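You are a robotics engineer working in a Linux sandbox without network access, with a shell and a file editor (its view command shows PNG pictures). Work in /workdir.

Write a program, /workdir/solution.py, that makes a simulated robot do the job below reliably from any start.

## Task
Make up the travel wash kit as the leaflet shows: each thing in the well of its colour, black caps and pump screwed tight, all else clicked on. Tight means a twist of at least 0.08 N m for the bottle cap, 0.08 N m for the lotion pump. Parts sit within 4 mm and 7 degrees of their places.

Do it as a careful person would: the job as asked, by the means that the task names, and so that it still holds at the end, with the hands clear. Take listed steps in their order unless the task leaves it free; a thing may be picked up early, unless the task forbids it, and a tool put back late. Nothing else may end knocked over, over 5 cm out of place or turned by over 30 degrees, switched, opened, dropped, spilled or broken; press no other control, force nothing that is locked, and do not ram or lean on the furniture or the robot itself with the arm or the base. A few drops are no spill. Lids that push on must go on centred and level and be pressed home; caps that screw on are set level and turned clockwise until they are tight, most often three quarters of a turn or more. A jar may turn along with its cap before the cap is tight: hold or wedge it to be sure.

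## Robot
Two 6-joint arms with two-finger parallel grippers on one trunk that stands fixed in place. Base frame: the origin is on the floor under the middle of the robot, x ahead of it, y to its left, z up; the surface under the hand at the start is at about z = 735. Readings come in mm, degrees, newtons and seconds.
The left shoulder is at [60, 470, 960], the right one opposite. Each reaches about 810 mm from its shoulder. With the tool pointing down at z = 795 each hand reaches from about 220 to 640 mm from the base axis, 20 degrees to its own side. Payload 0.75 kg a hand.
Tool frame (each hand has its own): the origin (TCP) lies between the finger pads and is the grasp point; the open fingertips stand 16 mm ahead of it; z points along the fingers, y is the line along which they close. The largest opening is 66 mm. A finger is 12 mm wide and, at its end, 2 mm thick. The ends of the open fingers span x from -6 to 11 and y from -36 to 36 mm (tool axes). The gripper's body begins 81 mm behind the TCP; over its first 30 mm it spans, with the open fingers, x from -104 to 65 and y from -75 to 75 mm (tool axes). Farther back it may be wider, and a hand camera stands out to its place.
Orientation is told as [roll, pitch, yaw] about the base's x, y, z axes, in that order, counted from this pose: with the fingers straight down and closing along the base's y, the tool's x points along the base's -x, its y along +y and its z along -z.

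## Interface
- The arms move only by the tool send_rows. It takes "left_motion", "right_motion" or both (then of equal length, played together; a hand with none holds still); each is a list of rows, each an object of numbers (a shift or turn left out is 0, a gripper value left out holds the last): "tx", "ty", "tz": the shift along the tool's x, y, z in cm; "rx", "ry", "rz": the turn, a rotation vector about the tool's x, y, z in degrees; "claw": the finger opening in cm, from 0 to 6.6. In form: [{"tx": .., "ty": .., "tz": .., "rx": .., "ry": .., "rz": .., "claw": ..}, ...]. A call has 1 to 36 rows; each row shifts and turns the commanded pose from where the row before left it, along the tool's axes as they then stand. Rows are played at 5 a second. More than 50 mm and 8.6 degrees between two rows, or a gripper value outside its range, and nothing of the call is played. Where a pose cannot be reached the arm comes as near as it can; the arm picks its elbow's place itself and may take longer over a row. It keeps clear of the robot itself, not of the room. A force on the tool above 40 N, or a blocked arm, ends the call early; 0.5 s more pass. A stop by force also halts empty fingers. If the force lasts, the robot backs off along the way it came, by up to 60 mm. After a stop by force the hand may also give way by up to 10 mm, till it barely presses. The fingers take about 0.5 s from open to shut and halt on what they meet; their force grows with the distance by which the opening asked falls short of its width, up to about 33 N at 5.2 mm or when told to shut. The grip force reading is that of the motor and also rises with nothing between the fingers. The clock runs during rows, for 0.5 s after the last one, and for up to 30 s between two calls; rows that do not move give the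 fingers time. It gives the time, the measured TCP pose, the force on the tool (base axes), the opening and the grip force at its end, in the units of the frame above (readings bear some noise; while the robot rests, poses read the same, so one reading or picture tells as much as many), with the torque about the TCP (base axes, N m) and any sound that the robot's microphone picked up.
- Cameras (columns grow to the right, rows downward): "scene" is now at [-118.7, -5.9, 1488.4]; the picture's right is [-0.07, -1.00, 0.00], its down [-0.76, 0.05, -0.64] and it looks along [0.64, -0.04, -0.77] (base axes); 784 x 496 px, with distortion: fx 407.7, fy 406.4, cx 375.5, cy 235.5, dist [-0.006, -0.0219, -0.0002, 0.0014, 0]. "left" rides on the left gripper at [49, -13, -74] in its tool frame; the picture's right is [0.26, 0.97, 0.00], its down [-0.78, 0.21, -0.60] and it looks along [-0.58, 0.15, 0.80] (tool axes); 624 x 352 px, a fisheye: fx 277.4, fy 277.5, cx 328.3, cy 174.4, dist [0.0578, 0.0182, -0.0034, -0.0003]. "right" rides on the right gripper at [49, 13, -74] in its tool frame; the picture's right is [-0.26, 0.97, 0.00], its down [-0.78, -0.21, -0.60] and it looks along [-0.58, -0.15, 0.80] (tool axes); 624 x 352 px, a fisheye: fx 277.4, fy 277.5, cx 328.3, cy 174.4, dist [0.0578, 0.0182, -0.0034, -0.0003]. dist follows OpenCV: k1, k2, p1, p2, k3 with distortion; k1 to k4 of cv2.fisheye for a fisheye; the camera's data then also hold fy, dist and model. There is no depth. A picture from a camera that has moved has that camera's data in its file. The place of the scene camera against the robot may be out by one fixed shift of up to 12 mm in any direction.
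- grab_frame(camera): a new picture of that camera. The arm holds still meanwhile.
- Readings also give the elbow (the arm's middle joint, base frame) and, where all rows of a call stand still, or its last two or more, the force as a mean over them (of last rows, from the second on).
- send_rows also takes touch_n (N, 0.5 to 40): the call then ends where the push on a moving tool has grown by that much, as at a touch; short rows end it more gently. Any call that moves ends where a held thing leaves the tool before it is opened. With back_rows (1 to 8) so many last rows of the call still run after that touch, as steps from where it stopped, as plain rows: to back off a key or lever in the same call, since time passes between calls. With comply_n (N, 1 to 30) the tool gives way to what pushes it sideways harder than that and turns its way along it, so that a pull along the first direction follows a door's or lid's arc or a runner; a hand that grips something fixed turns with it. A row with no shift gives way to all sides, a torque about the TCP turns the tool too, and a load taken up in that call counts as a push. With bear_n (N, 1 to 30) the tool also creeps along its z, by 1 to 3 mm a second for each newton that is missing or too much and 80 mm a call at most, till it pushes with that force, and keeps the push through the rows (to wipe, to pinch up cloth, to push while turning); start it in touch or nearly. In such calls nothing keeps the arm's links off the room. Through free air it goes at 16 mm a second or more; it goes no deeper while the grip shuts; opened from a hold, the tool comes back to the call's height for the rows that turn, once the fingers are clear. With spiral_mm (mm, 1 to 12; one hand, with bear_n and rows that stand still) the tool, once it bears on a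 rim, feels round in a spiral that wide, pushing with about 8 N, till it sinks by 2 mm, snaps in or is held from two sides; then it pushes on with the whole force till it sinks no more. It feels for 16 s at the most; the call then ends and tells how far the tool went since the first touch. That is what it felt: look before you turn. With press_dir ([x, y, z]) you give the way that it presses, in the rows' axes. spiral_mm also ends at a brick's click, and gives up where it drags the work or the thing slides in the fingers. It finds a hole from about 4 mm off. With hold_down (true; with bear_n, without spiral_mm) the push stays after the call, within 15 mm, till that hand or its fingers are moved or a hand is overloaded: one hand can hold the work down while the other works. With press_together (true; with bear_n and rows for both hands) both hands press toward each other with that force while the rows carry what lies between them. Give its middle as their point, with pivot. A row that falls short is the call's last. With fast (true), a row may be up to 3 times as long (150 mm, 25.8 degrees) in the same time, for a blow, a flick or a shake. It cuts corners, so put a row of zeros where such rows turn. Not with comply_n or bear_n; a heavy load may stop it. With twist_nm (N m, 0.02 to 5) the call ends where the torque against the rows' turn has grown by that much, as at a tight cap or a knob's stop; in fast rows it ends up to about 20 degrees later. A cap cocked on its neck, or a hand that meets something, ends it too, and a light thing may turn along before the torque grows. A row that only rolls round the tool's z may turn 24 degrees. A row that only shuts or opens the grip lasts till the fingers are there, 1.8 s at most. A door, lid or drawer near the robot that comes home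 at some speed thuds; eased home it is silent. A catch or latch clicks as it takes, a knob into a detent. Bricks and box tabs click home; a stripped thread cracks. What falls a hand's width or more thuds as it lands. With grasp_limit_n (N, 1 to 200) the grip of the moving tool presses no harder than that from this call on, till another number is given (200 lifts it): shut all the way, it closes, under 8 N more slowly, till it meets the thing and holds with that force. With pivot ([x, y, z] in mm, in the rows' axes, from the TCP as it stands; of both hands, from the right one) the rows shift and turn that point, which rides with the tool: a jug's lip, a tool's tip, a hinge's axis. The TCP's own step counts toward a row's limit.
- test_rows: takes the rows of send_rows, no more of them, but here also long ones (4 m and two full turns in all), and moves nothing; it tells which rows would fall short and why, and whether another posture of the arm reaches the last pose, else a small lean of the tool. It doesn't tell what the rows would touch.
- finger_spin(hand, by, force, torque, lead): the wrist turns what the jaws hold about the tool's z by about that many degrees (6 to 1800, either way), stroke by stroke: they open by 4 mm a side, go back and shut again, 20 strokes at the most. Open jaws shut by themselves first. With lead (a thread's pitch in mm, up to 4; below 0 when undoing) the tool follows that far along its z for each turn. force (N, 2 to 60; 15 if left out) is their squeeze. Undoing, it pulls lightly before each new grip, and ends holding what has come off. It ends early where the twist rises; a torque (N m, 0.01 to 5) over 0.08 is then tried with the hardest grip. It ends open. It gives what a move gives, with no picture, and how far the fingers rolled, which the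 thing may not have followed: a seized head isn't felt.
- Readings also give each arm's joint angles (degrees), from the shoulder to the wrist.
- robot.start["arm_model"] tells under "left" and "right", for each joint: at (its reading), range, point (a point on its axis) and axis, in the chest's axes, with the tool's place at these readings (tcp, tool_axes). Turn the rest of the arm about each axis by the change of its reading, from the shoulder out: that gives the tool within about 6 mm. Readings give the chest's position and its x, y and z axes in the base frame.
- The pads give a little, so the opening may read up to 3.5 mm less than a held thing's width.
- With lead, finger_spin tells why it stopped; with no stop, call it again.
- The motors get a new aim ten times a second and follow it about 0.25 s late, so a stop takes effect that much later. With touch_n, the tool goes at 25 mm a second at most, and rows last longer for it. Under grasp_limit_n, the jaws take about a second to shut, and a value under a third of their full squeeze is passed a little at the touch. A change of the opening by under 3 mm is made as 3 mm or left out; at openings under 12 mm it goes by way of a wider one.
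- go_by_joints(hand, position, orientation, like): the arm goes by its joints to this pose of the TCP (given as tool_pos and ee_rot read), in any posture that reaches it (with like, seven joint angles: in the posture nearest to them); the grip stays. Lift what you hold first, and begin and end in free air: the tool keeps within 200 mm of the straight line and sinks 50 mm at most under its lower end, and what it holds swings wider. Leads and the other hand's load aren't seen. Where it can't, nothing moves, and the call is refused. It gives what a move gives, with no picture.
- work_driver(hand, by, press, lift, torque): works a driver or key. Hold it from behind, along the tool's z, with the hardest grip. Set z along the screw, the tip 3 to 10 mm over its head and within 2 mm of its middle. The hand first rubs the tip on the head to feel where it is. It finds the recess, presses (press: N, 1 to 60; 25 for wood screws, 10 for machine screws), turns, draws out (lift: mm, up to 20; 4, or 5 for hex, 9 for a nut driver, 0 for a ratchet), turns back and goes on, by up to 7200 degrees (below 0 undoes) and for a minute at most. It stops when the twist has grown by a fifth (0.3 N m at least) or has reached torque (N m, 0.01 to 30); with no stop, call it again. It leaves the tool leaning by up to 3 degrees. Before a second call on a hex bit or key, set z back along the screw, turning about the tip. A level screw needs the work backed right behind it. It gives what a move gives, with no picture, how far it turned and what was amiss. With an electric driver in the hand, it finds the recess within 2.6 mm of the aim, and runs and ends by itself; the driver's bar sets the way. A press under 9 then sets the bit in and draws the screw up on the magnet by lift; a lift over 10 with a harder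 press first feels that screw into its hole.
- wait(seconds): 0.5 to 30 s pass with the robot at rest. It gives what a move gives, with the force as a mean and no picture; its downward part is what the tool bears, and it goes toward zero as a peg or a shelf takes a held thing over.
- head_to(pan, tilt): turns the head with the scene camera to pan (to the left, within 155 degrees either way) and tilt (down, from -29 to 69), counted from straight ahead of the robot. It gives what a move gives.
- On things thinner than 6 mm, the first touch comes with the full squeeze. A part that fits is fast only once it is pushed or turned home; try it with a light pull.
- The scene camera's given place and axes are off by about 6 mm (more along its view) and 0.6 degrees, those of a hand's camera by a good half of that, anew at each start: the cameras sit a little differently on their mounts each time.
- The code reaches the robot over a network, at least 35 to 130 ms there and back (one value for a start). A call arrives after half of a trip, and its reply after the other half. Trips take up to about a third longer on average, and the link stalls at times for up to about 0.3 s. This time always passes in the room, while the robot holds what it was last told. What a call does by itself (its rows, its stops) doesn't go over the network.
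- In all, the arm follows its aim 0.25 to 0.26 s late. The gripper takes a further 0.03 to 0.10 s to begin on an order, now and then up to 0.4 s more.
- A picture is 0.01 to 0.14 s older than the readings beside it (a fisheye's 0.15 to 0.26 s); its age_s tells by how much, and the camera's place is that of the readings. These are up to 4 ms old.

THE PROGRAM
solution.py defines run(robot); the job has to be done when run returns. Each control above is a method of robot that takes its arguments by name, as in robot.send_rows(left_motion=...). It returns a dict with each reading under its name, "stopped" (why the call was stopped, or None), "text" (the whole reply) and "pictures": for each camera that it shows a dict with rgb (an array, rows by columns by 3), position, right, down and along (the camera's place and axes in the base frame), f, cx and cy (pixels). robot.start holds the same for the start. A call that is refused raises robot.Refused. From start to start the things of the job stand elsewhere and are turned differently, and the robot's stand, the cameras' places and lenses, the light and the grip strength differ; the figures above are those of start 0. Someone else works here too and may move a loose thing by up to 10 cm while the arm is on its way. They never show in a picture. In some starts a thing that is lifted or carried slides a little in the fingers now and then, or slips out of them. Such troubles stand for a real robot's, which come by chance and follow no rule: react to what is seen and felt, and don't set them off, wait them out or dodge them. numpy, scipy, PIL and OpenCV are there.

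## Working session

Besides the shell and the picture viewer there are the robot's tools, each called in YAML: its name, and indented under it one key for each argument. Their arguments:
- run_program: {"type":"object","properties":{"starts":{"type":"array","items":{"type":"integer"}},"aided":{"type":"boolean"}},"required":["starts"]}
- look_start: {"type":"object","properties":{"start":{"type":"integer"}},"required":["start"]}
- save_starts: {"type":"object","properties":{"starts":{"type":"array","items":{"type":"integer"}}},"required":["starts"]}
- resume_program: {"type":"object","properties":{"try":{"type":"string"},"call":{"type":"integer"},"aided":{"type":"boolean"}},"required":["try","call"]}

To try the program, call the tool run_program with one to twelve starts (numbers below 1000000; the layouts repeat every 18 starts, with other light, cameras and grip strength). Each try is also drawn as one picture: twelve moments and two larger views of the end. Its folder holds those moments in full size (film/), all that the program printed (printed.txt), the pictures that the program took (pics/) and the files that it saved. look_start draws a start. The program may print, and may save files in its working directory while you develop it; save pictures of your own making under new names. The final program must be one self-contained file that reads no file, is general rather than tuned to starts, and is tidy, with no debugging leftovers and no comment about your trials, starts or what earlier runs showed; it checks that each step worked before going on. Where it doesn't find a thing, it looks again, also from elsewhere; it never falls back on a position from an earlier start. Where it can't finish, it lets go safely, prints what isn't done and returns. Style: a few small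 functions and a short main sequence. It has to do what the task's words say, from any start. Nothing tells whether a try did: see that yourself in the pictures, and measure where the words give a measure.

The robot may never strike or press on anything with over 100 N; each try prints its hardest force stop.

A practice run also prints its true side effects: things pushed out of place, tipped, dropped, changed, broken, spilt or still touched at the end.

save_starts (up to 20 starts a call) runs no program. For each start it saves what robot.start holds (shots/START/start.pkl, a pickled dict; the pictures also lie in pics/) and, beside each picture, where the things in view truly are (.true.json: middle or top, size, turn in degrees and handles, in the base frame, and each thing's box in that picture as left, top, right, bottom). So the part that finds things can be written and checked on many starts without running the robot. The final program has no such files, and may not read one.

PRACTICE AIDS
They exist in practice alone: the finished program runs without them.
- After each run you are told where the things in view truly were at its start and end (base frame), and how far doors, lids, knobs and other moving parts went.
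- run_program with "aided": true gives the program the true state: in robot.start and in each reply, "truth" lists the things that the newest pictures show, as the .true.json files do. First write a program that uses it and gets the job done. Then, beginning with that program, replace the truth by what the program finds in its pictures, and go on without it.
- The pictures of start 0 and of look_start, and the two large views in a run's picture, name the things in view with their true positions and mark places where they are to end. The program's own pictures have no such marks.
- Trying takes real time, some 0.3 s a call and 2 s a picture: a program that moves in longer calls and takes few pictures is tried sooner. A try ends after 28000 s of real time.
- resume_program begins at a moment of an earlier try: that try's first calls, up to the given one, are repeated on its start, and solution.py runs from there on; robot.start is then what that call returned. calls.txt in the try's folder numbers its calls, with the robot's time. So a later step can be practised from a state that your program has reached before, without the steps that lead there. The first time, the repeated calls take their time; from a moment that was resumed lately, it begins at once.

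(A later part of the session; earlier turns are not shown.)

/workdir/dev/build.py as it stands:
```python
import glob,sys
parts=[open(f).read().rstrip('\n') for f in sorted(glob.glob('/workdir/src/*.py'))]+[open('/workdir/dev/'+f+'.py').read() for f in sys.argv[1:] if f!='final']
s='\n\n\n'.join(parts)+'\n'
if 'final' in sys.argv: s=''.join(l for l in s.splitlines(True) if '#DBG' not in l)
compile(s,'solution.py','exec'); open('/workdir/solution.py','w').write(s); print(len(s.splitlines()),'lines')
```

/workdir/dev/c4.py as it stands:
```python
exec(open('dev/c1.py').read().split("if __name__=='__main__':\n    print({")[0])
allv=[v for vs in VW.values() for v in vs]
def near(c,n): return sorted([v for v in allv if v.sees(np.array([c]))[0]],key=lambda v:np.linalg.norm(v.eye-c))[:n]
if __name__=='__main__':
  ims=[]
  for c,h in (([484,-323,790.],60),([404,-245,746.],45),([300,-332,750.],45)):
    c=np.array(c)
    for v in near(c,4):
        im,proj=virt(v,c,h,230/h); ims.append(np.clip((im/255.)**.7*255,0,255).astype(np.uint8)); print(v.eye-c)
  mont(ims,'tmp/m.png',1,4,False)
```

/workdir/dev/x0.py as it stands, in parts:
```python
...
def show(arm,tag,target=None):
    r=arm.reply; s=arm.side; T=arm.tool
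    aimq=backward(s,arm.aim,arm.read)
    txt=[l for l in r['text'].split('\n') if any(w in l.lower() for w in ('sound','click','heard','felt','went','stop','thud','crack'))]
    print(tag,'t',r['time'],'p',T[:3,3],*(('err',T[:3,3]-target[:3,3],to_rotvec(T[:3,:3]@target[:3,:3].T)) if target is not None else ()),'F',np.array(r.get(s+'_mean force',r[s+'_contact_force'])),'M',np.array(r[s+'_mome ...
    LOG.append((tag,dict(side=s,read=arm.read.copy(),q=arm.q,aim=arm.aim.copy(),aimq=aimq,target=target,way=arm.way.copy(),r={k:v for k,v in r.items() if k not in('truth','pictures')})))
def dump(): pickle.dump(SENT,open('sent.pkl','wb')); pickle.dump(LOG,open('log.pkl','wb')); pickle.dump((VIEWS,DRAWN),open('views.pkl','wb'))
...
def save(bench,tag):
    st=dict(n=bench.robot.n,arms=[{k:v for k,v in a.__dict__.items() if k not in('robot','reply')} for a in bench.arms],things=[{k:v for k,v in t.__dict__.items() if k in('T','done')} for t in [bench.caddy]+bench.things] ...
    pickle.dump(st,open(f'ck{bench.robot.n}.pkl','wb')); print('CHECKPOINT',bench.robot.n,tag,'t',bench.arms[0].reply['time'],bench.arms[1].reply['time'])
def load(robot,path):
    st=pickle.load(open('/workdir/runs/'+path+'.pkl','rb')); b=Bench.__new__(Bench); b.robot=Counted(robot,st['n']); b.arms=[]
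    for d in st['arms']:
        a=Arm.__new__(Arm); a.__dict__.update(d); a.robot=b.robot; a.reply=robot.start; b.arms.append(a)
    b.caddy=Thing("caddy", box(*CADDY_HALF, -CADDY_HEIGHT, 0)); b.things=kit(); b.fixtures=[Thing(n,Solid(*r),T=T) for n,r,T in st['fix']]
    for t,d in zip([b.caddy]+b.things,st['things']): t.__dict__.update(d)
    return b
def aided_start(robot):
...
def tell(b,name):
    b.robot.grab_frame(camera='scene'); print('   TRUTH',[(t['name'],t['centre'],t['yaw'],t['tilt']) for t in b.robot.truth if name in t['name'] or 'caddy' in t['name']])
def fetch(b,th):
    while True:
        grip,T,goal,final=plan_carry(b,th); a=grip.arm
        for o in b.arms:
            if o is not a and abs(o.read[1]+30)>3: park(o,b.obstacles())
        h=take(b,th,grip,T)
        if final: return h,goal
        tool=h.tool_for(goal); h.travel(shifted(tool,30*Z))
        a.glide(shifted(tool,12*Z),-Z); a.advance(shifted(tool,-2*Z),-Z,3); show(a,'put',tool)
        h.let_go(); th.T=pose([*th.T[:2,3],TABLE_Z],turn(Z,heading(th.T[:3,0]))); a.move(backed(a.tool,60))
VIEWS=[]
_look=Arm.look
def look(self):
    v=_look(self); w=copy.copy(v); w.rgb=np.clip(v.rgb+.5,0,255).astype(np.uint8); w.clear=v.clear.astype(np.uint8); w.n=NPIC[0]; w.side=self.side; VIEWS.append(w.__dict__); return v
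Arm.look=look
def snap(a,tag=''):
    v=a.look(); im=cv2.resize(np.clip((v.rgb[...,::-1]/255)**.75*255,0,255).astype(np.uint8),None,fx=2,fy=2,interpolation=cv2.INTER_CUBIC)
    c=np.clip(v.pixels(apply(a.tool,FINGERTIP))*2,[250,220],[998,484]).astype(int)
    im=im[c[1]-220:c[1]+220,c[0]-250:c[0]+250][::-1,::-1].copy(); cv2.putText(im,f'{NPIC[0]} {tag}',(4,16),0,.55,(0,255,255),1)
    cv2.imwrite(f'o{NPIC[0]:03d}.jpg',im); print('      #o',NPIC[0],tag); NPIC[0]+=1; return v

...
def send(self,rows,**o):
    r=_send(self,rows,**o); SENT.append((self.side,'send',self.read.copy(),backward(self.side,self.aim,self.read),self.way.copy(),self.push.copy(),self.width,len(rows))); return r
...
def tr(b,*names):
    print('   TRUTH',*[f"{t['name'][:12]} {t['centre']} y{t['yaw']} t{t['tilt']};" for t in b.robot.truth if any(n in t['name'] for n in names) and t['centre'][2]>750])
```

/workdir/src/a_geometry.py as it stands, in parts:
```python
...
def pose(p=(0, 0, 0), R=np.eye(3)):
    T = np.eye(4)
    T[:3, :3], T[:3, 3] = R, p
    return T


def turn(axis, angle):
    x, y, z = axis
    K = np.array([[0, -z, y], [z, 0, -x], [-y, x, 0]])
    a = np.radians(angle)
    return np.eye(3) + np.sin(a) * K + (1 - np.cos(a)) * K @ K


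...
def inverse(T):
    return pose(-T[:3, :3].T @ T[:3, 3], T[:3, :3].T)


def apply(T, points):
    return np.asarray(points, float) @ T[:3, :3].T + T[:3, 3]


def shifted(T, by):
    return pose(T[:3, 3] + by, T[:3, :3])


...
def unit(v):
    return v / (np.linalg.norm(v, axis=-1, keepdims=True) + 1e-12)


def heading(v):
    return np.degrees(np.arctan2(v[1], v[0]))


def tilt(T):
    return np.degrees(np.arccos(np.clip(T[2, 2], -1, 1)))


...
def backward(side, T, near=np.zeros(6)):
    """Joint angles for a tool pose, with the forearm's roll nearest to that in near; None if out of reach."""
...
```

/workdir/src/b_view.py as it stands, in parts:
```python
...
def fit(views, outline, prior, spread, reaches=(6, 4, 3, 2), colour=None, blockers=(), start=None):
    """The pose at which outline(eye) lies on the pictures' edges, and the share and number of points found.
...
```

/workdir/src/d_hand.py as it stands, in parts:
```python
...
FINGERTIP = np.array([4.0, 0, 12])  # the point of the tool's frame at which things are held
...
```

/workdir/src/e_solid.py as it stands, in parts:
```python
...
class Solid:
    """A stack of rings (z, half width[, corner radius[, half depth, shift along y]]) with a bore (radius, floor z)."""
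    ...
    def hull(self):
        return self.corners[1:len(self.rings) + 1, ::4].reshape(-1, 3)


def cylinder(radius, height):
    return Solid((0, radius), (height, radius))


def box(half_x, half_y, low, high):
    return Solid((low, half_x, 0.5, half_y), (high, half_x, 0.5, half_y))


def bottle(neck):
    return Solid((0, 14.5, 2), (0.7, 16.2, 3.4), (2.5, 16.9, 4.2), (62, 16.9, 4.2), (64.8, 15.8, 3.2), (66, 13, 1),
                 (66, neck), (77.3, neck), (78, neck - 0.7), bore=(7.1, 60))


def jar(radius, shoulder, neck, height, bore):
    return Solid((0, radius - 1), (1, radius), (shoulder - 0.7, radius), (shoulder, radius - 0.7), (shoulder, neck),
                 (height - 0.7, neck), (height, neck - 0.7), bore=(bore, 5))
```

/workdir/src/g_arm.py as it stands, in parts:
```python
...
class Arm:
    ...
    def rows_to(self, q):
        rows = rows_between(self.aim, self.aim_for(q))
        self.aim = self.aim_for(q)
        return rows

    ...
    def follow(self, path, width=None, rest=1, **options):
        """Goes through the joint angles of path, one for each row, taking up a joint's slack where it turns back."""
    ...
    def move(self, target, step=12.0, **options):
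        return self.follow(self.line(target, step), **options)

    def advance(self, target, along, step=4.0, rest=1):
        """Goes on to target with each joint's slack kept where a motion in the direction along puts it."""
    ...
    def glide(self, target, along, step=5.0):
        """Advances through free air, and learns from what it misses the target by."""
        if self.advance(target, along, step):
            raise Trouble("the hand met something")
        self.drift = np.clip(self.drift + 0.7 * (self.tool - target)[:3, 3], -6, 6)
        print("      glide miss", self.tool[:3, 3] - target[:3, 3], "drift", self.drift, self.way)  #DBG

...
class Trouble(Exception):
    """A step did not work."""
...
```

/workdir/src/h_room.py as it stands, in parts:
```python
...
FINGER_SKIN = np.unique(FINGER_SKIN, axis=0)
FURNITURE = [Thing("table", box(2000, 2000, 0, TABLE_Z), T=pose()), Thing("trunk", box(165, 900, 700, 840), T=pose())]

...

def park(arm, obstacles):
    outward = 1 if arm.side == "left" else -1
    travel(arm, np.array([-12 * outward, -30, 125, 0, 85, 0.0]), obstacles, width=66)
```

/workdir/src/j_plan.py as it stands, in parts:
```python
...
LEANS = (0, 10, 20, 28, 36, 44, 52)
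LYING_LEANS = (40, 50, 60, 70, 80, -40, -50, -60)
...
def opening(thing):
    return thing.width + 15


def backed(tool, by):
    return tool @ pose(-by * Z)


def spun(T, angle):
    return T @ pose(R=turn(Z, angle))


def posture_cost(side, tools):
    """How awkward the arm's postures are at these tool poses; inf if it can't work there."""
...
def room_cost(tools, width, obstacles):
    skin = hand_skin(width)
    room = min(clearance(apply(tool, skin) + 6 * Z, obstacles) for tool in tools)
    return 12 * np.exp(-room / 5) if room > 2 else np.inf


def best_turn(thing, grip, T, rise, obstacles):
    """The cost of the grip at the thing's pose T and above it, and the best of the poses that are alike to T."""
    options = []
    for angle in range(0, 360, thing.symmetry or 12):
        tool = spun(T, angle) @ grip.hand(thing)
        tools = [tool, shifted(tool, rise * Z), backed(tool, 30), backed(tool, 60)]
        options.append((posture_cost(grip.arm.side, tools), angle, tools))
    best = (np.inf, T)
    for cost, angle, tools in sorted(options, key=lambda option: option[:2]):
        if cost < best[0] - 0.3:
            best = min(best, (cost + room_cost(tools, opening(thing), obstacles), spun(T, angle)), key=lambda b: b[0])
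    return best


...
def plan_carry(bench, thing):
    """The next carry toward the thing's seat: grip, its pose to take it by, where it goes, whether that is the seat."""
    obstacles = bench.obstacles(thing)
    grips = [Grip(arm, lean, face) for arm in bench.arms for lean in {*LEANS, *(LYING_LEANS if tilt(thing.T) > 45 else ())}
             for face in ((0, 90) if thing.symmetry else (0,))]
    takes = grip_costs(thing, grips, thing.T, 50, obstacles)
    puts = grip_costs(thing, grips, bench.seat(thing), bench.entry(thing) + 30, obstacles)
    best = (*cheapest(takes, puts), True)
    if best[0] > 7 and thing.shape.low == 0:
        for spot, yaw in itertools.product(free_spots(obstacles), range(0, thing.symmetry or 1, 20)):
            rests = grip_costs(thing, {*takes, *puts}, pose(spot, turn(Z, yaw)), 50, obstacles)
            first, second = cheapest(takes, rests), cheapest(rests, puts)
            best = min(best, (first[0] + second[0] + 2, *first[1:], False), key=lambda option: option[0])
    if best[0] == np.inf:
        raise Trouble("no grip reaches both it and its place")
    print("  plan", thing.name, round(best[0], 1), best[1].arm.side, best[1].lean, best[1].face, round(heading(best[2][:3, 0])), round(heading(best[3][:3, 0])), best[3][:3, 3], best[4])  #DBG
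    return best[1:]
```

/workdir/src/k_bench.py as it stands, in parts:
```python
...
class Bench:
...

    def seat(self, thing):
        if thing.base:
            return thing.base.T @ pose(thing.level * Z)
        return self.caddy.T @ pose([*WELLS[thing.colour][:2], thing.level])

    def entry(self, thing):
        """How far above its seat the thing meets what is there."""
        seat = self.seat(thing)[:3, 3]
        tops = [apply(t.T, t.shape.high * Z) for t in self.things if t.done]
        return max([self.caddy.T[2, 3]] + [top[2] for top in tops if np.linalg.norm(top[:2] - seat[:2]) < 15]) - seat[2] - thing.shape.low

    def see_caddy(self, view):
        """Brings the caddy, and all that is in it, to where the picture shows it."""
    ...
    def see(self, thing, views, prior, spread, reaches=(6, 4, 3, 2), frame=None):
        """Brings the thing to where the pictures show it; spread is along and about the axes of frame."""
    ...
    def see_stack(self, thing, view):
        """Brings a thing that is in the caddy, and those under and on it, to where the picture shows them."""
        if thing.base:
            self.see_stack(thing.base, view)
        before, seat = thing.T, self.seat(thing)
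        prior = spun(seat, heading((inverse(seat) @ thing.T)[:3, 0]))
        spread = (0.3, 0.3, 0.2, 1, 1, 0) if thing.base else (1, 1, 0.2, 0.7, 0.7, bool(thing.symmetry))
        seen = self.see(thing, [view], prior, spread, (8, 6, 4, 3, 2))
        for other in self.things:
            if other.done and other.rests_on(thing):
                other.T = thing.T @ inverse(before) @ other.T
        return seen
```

View /workdir/tmp/m.png

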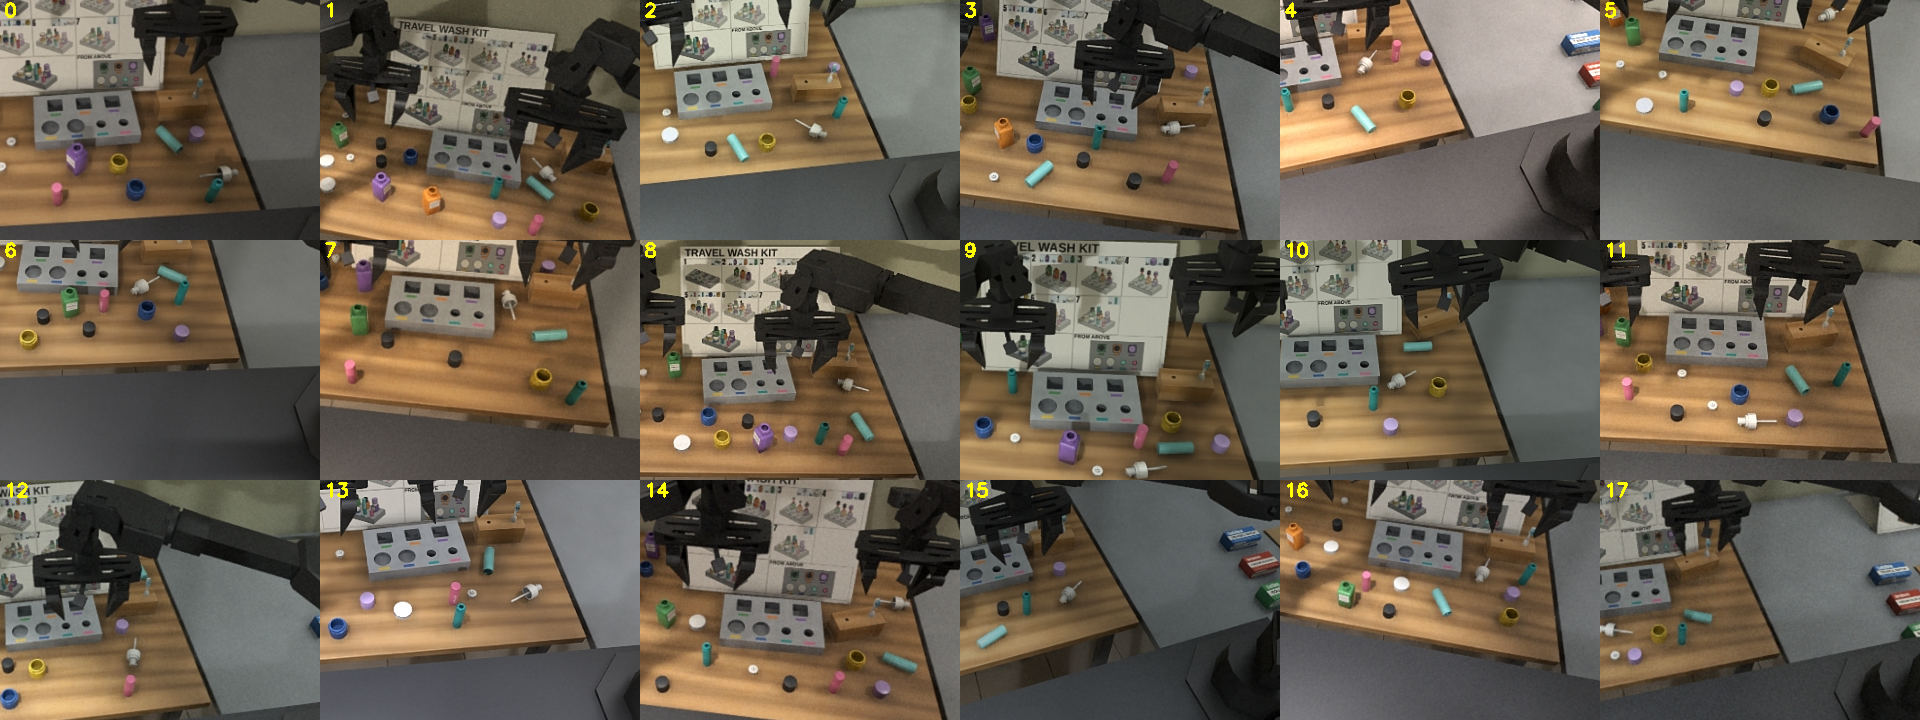

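```bash
cd /workdir
cat > src/f_things.py <<'E'
# ---------------------------------------------------------------- the things of the kit
# A thing's frame lies at the bottom of its axis as it stands in the finished kit.

@dataclass(eq=False)
class Thing:
    name: str
    shape: Solid
    colour: str = ""
    width: float = 0.0      # between the fingers
    grip_from: float = 0.0  # the lowest height on it that the fingertips may have
    base: "Thing" = None    # what it goes on; None for a well
    level: float = 0.0      # its height on that when it is home
    fixing: str = "well"    # well, click or screw
    meets: float = 0.0      # how far above its seat the close fit begins
    rests: float = 0.0      # how far above its seat it comes to rest before it is pressed or turned
    square: bool = False
    T: np.ndarray = None
    done: bool = False

    @property
    def middle(self):
        return apply(self.T, Z * (self.shape.low + self.shape.high) / 2)

    @property
    def lies(self):
        return tilt(self.T) > 45

    def rests_on(self, other):
        return self.base is not None and (self.base is other or self.base.rests_on(other))

    def distance(self, points):
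        return self.shape.distance(apply(inverse(self.T), points))


NOZZLE = Solid((0, 6.2), (7.6, 7.1), (7.6, 9.5), (11.9, 9.5), (11.9, 3.6), (17, 2))
PUMP = Solid((-43, 1), (-42, 2), (0, 2), (0, 15.5), (16.3, 15.5), (16.3, 12.2), (20.6, 12.2), (20.6, 7), (37, 7))
POT = jar(19, 23, 16.3, 31, 13.4)
HEAD = Solid((-14, 2.6), (-13, 3.4), (0, 3.4), (0, 6.5), (7, 6.5), (15, 3.4), (15, 2.6), (34, 2.6),
             (34, 4.4, 1, 5.2, -2.2), (56, 4.4, 1, 5.2, -2.2))
STAND, HEAD_IN_STAND = box(55, 23, 0, 53), pose([29, 0, 53])


def kit():
    """The things in the order of the leaflet's steps."""
    def in_well(name, shape, colour, width, grip_from, depth, square=False):
        return Thing(name, shape, colour, width, grip_from, level=-depth, meets=depth, square=square)

    shampoo = in_well("shampoo bottle", bottle(10.4), "green", 34, 44, 26, True)
    conditioner = in_well("conditioner bottle", bottle(10.4), "orange", 34, 44, 26, True)
    lotion = in_well("lotion bottle", bottle(12.2), "purple", 34, 44, 26, True)
    pots = [in_well("day cream pot", POT, "yellow", 33, 24, 16), in_well("night cream pot", POT, "blue", 33, 24, 16)]
    handle = in_well("toothbrush handle", jar(10, 63, 8.2, 71, 4), "teal", 20, 45, 26)
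    balm = in_well("lip balm", cylinder(10, 62), "pink", 20, 45, 26)
    pump = Thing("lotion pump", PUMP, "white", 31, 3, lotion, 66, "screw", 12, 7)
    return [shampoo, conditioner, lotion,
            *(Thing("bottle nozzle", NOZZLE, "white", 19, 8, b, 70.2, "click", 7.8, 7.5) for b in (shampoo, conditioner)), pump,
            *(Thing("bottle cap", cylinder(14, 25), "black", 28, 10, b, 66, "screw", 16.5, 7) for b in (shampoo, conditioner)),
            Thing("pump cover", cylinder(15.5, 24), "lilac", 31, 10, pump, 16.3, "click", 4.3, 4.3), *pots, handle, balm,
            *(Thing("pot lid", cylinder(19.5, 11), "white", 39, 3, pot, 23, "click", 8, 8) for pot in pots),
            Thing("toothbrush head", HEAD, "white", 13, 1.5, handle, 71, "click", 14, 14),
            Thing("brush cover", Solid((0, 11), (64, 11)), "mint", 22, 30, handle, 63, "click", 8, 8)]
E
python3 - <<'E'
p='/workdir/src/j_plan.py'; s=open(p).read()
s=s.replace("range(0, 360, thing.symmetry or 12)","range(0, 360, 180 if thing.square else 12)")
s=s.replace("(LYING_LEANS if tilt(thing.T) > 45 else ())","(LYING_LEANS if thing.lies else ())").replace("((0, 90) if thing.symmetry else (0,))","((0, 90) if thing.square else (0,))").replace("range(0, thing.symmetry or 1, 20)","range(0, 180 if thing.square else 1, 20)")
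s=s.replace('''"""The next carry toward the thing's seat: grip, its pose to take it by, where it goes, whether that is the seat."""''','''"""The next carry toward the thing's seat: the arm, its hand's pose on the thing, where the thing goes, whether that is the seat."""''')
s=s.replace('''    return best[1:]
''','''    _, grip, start, end, final = best
    spin = inverse(thing.T) @ start
    return grip.arm, spin @ grip.hand(thing), end @ inverse(spin), final


def plan_strokes(bench, thing):
    """The grip that can turn the thing farthest in one stroke, and the spins at which a stroke begins and ends."""
    obstacles, best = bench.obstacles(thing), (0, None, 0, 0)
    for grip in (Grip(arm, lean) for arm in bench.arms for lean in LEANS):
        costs, last = [], None
        for spin in range(-180, 300, 6):
            tool = spun(pose(thing.T[:3, 3]), spin) @ grip.hand(thing)
            cost = posture_cost(grip.arm.side, [tool, backed(tool, 45)])
            cost += room_cost([tool, backed(tool, 45)], opening(thing), obstacles) if cost < 5 else 0
            q = backward(grip.arm.side, tool)
            smooth = last is not None and cost < 5 and abs(q - last).max() < 20
            costs, last = costs[-24:] + [cost] if smooth else [], q
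            span = 6 * (len(costs) - 1)
            if costs and (score := span / (8 + np.mean(costs) + (grip.lean / 32) ** 2)) > best[0]:
                best = (score, grip, spin, spin - span)
    if best[2] - best[3] < 24:
        raise Trouble("no hand has room to turn it")
    print("  strokes", best[1].arm.side, best[1].lean, best[2:])  #DBG
    return best[1:]
''')
open(p,'w').write(s)
p='/workdir/src/k_bench.py'; s=open(p).read()
s=s.replace("bool(thing.symmetry)","thing.square").replace("(0.3, 0.3, 0.2, 1, 1, 0) if thing.base","(0.3, 0.3, 0.2, 1, 1, 5 * (thing.shape is HEAD)) if thing.base")
open(p,'w').write(s)
E
cat > src/l_skills.py <<'E'
# ---------------------------------------------------------------- taking and putting

PITCH, TIGHT = 3.0, 0.12  # of the threads; the twist in N m, beyond the joints' friction, at which a stroke ends


def table_spread(thing):
    """Spreads for a fit of a loose thing, which stays as level as it is."""
    if thing.lies:
        return (6, 6, 6, 5, 5, 0)
    if thing.shape is HEAD:
        return (10, 10, 1.5, 2, 2, 15)
    return (10, 10, 1.5, 0.3, 0.3, 8 * thing.square)


def side_view(arm, tool, obstacles):
    """Joint angles for a look from beside the way in to tool."""
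    poses = [shifted(tool @ pose([0, aside, -65]), up * Z) for aside in (45, -45, 0) for up in (10, 30)]
    costs = [posture_cost(arm.side, [T]) + room_cost([T], 66, obstacles) + 0.5 * k for k, T in enumerate(poses)]
    return backward(arm.side, poses[np.argmin(costs)])


def shut(arm, thing):
    arm.send([{"claw": 0.0}, {}, {}], grasp_limit_n=200)
    if abs(arm.width - thing.width + 1.5) > 4:
        raise Trouble("the fingers did not close on it")


class Hold:
    """A thing in the fingers of an arm, which have centred it and lined it up with their faces."""

    def __init__(self, bench, thing, arm):
        self.bench, self.thing, self.arm = bench, thing, arm
        found = inverse(arm.tool) @ thing.T
        axis = unit(found[:3, 2] * [1, 0, 1])
        self.pinch = pose(FINGERTIP, np.column_stack([np.cross(Y, axis), Y, axis]))
        spin = heading(self.pinch[:3, :3].T @ found[:3, 0])
        height = apply(inverse(found), FINGERTIP)[2]
        origin = apply(found, height * Z) * [1, 0, 1] - height * axis
        self.held = self.first = spun(pose(origin, self.pinch[:3, :3]), 90 * round(spin / 90) if thing.square else spin)

    def check(self, view, spread=(0.4, 0.4, 2, 0.4, 2, 0.3)):
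        """Finds how the thing lies in the fingers now."""
        tool = self.arm.tool
        self.thing.T = tool @ self.held
        if not self.bench.see(self.thing, [view], tool @ self.first, spread, (8, 6, 4, 3, 2), tool @ self.pinch):
            raise Trouble("it slipped in the fingers")
        self.held = inverse(tool) @ self.thing.T

    def tool_for(self, T):
        return T @ inverse(self.held)

    def travel(self, tool):
        load = apply(self.held, self.thing.shape.hull())
        travel(self.arm, backward(self.arm.side, tool), self.bench.obstacles(self.thing), load)

    def let_go(self):
        self.thing.T = self.arm.tool @ self.held
        withdraw(self.arm, self.thing)


def withdraw(arm, thing):
    arm.send([{"claw": opening(thing) / 10}, {}])
    arm.move(backed(arm.tool, 45), 10, rest=2)


def take(bench, thing, arm, hand):
    """Grips the thing with the tool at the pose hand in its frame, and lifts it."""
    prior, views = thing.T, []
    travel(arm, side_view(arm, prior @ hand, bench.obstacles()), bench.obstacles(), width=opening(thing))
    for back in (45, 14, 0):
        views.append(arm.look())
        if not bench.see(thing, views, prior, table_spread(thing), (14, 10, 8, 6, 4, 3, 2) if back > 20 else (6, 4, 3, 2)):
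            raise Trouble("it is not where it was")
        tool = thing.T @ hand
        if back > 20:
            arm.move(backed(tool, back + 10))
        arm.glide(backed(tool, back), tool[:3, 2], 7)
    shut(arm, thing)
    show(arm, "   gripped", tool)  #DBG
    hold = Hold(bench, thing, arm)
    arm.move(shifted(arm.tool, 50 * Z), 8, rest=2)
    hold.check(arm.look(), (0.7, 0.5, 0.7, 0.4, 2, 0.3))
    hold.first = hold.held
    return hold


def set_down(hold, goal):
    """Puts the held thing on the table."""
    arm, tool = hold.arm, hold.tool_for(goal)
    hold.travel(shifted(tool, 35 * Z))
    hold.check(arm.look())
    tool = hold.tool_for(goal)
    for height in (18, 8):
        arm.glide(shifted(tool, height * Z), -Z)
    arm.advance(shifted(tool, -3 * Z), -Z, 2.5)
    show(arm, "   put", tool)  #DBG
    hold.let_go()
    hold.thing.T = pose([*hold.thing.T[:2, 3], goal[2, 3]], goal[:3, :3])


def lower(hold, goal):
    """Lets the held thing into its seat; where it lands on a rim, it is lifted and tried again."""
    bench, thing, arm = hold.bench, hold.thing, hold.arm
    spin, target = heading((inverse(bench.seat(thing)) @ goal)[:3, 0]), hold.tool_for(goal)
    slant, lead = arm.slant(target), bench.entry(thing) - thing.meets

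    def above(height):
        return shifted(target, (thing.meets + height) * Z + min(height, 16) * (slant - Z))

    hold.travel(above(max(lead + 22, 30)))
    heights = [lead + 10, lead + 3] if lead > 12 else []
    for farther in (0, 0, 1.2, -1.2, 0, 2.4, -2.4):
        for height in heights + [15, 9, 5.5, 2.5]:
            if height > 8:
                view = arm.look()
                hold.check(view)
                bench.see_caddy(view)
                if thing.base:
                    bench.see_stack(thing.base, view)
                target = hold.tool_for(spun(bench.seat(thing), spin))
                target = shifted(target, farther * unit((thing.T[:3, 3] - view.eye) * [1, 1, 0]))
            arm.glide(above(height), -slant)
        for height in (*np.arange(thing.meets - 5, thing.rests, -7), thing.rests - 3):
            arm.advance(shifted(target, height * Z), -slant, 2.5)
            show(arm, f"   down {height:.0f}", target)  #DBG
            if arm.tool[2, 3] - target[2, 3] > height + 3:
                break
        if arm.tool[2, 3] - target[2, 3] < thing.rests + 2:
            return target
        snap(arm, "blocked")  #DBG
        arm.move(above(24), 6, rest=2)
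        heights = []
    raise Trouble("it does not go into its seat")


def press(arm, target, forces):
    """Pushes straight down, harder each time, until something snaps; returns whether it did."""
    for force in forces:
        arm.push = -force * Z
        arm.advance(pose([*target[:2, 3], arm.tool[2, 3] - 1], target[:3, :3]), -arm.slant(target), rest=2)
        show(arm, f"   press {force}", target)  #DBG
        arm.drift[:2] += 0.7 * (arm.tool - target)[:2, 3]
        if snapped := any(word in arm.reply["text"] for word in ("snap", "click")):
            break
    arm.push = np.zeros(3)
    arm.advance(pose([*target[:2, 3], arm.tool[2, 3]], target[:3, :3]), -arm.slant(target))
    show(arm, "   eased", target)  #DBG
    return snapped


def screw(bench, thing):
    """Turns the thing clockwise, stroke by stroke, until two strokes in a row end at the twist TIGHT.

    The hand bears down meanwhile, so that the caddy stays where it is.
    """
    grip, first, last = plan_strokes(bench, thing)
    arm, hand, turned, stops = grip.arm, grip.hand(thing), 0.0, 0

    def tool_at(spin, turned):
        height = max(thing.rests - PITCH * turned / 360, 0)
        return spun(pose(bench.seat(thing)[:3, 3] + height * Z), spin) @ hand

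    def swing(start, end, step, turning=0, **options):
        path = [arm.q]
        for spin in np.linspace(start, end, int(abs(end - start) / step) + 2)[1:]:
            path.append(backward(arm.side, tool_at(spin, turned + turning * (start - spin)), path[-1]))
        return arm.follow(path[1:], **options)

    bench.clear_way(arm)
    travel(arm, backward(arm.side, backed(tool_at(first, 0), 45)), bench.obstacles(), width=opening(thing))
    for back in (25, 10, 0):
        if back:
            view = arm.look()
            bench.see_caddy(view)
            bench.see_stack(thing.base, view)
        arm.glide(backed(tool_at(first, 0), back), tool_at(first, 0)[:3, 2], 7)
    while turned < 1500:
        shut(arm, thing)
        show(arm, "   shut", tool_at(first, turned))  #DBG
        arm.push = -8 * Z
        arm.follow([arm.q])
        stopped = swing(first, last, 5, 1, twist_nm=TIGHT)
        stroke = (first - heading((arm.tool @ inverse(hand))[:3, 0]) + 90) % 360 - 90
        turned, stops = turned + stroke, stops + 1 if stopped else 0
        show(arm, f"   stroke {stroke:.0f} {turned:.0f}", tool_at(first - stroke, turned)); tr(bench, thing.name, thing.base.name, "caddy")  #DBG
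        arm.push = np.zeros(3)
        arm.follow([arm.q], rest=0)
        if stops == 2:
            break
        arm.send([{"claw": opening(thing) / 10}])
        swing(first - stroke, first, 7)
        for _ in range(3):
            miss = (arm.tool - tool_at(first, turned))[:3, 3]
            arm.drift += 0.7 * miss
            if np.linalg.norm(miss) < 1.8:
                break
            arm.send(arm.rows_to(backward(arm.side, tool_at(first, turned), arm.q)) + [{}])
    withdraw(arm, thing)
    return stops == 2
E
python3 - <<'E'
p='/workdir/src/k_bench.py'; s=open(p).read()
s=s.replace('''    def seat(self''','''    def clear_way(self, arm):
        """Parks the other arm."""
        for other in self.arms:
            if other is not arm and abs(other.q - PARKED[other.side]).max() > 10:
                travel(other, PARKED[other.side], self.obstacles(), width=66)

    def seat(self''')
open(p,'w').write(s)
p='/workdir/src/h_room.py'; s=open(p).read()
a=s.index('def park(')
s=s[:a]+'''def park(arm, obstacles):
    travel(arm, PARKED[arm.side], obstacles, width=66)
'''
s=s.replace('''FURNITURE = ''','''PARKED = {"left": np.array([-12, -30, 125, 0, 85, 0.0]), "right": np.array([12, -30, 125, 0, 85, 0.0])}
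FURNITURE = ''')
open(p,'w').write(s)
p='/workdir/dev/x0.py'; s=open(p).read()
a=s.index('def fetch('); b=s.index('VIEWS=[]')
s=s[:a]+'''def fetch(b,th):
    while True:
        a,hand,goal,final=plan_carry(b,th); b.clear_way(a)
        h=take(b,th,a,hand)
        if final: return h,goal
        set_down(h,goal)
def do(b,th):
    save(b,th.name); h,goal=fetch(b,th); a=h.arm
    target=lower(h,goal); snap(a,'in')
    if th.fixing=='click': print('snapped',press(a,target,range(6,27,4)))
    h.let_go()
    if th.fixing=='screw':
        save(b,'screw'); print('tight',screw(b,th)); a=[x for x in b.arms if abs(x.q-PARKED[x.side]).max()>10][0]; th.T=b.seat(th)
    th.done=True
    v=a.look(); b.see_caddy(v); b.see_stack(th,v); tell(b,th.name)
'''+s[b:]
s=s.replace("    for t,d in zip([b.caddy]+b.things,st['things']): t.__dict__.update(d)\n","""    if len(st['things'])==17: st['things'].insert(16,{})
    for t,d in zip([b.caddy]+b.things,st['things']): t.__dict__.update(d)
""").replace("[(t['name'],t['centre'],t['yaw'],t['tilt']) for t in b.robot.truth if name in t['name'] or 'caddy' in t['name']]","[(t['name'],t['centre'],t['yaw'],t['tilt'],*([t['size']] if 'brush' in t['name'] else [])) for t in b.robot.truth if name in t['name'] or 'caddy' in t['name']]")
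open(p,'w').write(s)
E
cat > dev/x6.py <<'E'
def run(robot):
    b=load(robot,'013_start0/ck222')
    b.things[15].T=pose([484,-323,788],turn(Z,-90)); b.things[16].T=pose([372,-259,746],turn(Z,18)@turn(Y,90))
    b.fixtures.append(Thing('stand',STAND,T=b.things[15].T@inverse(HEAD_IN_STAND)))
    try:
        for th in b.things[5:]: do(b,th)
        save(b,'end')
    finally: dump()
E
python3 dev/build.py x0 x6 && cat > dev/c6.py <<'E'
exec(open('dev/c4.py').read().split("if __name__=='__main__':\n  ims")[0])
V=near(np.array([404,-245,746.]),4); S=cylinder(11,64)
print(fit(V,S.outline,pose([372,-259,746],turn(Z,18)@turn(Y,90)),(8,8,8,10,10,0),(20,14,10,8,6,4,3,2)))
E
python3 dev/c6.py
```

```text
1346 lines
(array([[   0.02,   -0.49,    0.87,  367.14],
       [   0.01,    0.87,    0.49, -268.08],
       [  -1.  ,   -0.  ,    0.02,  748.03],
       [   0.  ,    0.  ,    0.  ,    1.  ]]), np.float64(0.8358974358974359), np.int64(326))
```

```bash
cd /workdir && ls && wc -l src/*.py dev/*.py
```

```text
dev
pics
runs
shots
solution.py
src
start0
tmp
   138 src/a_geometry.py
   172 src/b_view.py
    64 src/c_caddy.py
    35 src/d_hand.py
    67 src/e_solid.py
    61 src/f_things.py
   154 src/g_arm.py
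    67 src/h_room.py
    66 src/i_calib.py
   124 src/j_plan.py
    71 src/k_bench.py
   199 src/l_skills.py
    14 dev/a1.py
    15 dev/a2.py
    70 dev/a3.py
    33 dev/a4.py
    15 dev/a5.py
    12 dev/a6.py
    13 dev/a7.py
    35 dev/a8.py
    17 dev/a9.py
    18 dev/b1.py
    31 dev/b2.py
    45 dev/b3.py
    15 dev/b4.py
    49 dev/base0.py
     5 dev/build.py
    24 dev/c1.py
    11 dev/c2.py
    71 dev/c3.py
    10 dev/c4.py
    20 dev/c5.py
     3 dev/c6.py
    20 dev/cam0.py
     8 dev/d1.py
     8 dev/d2.py
    18 dev/d3.py
    13 dev/d4.py
     6 dev/d5.py
    25 dev/e1.py
    40 dev/e2.py
    57 dev/e3.py
    10 dev/f1.py
    47 dev/fit0.py
    24 dev/kin0.py
    13 dev/lib.py
    20 dev/mont.py
     8 dev/om.py
   100 dev/x0.py
    32 dev/x1.py
    36 dev/x2.py
    19 dev/x3.py
    22 dev/x4.py
    13 dev/x5.py
     8 dev/x6.py
    44 dev/x7.py
  2335 total
```

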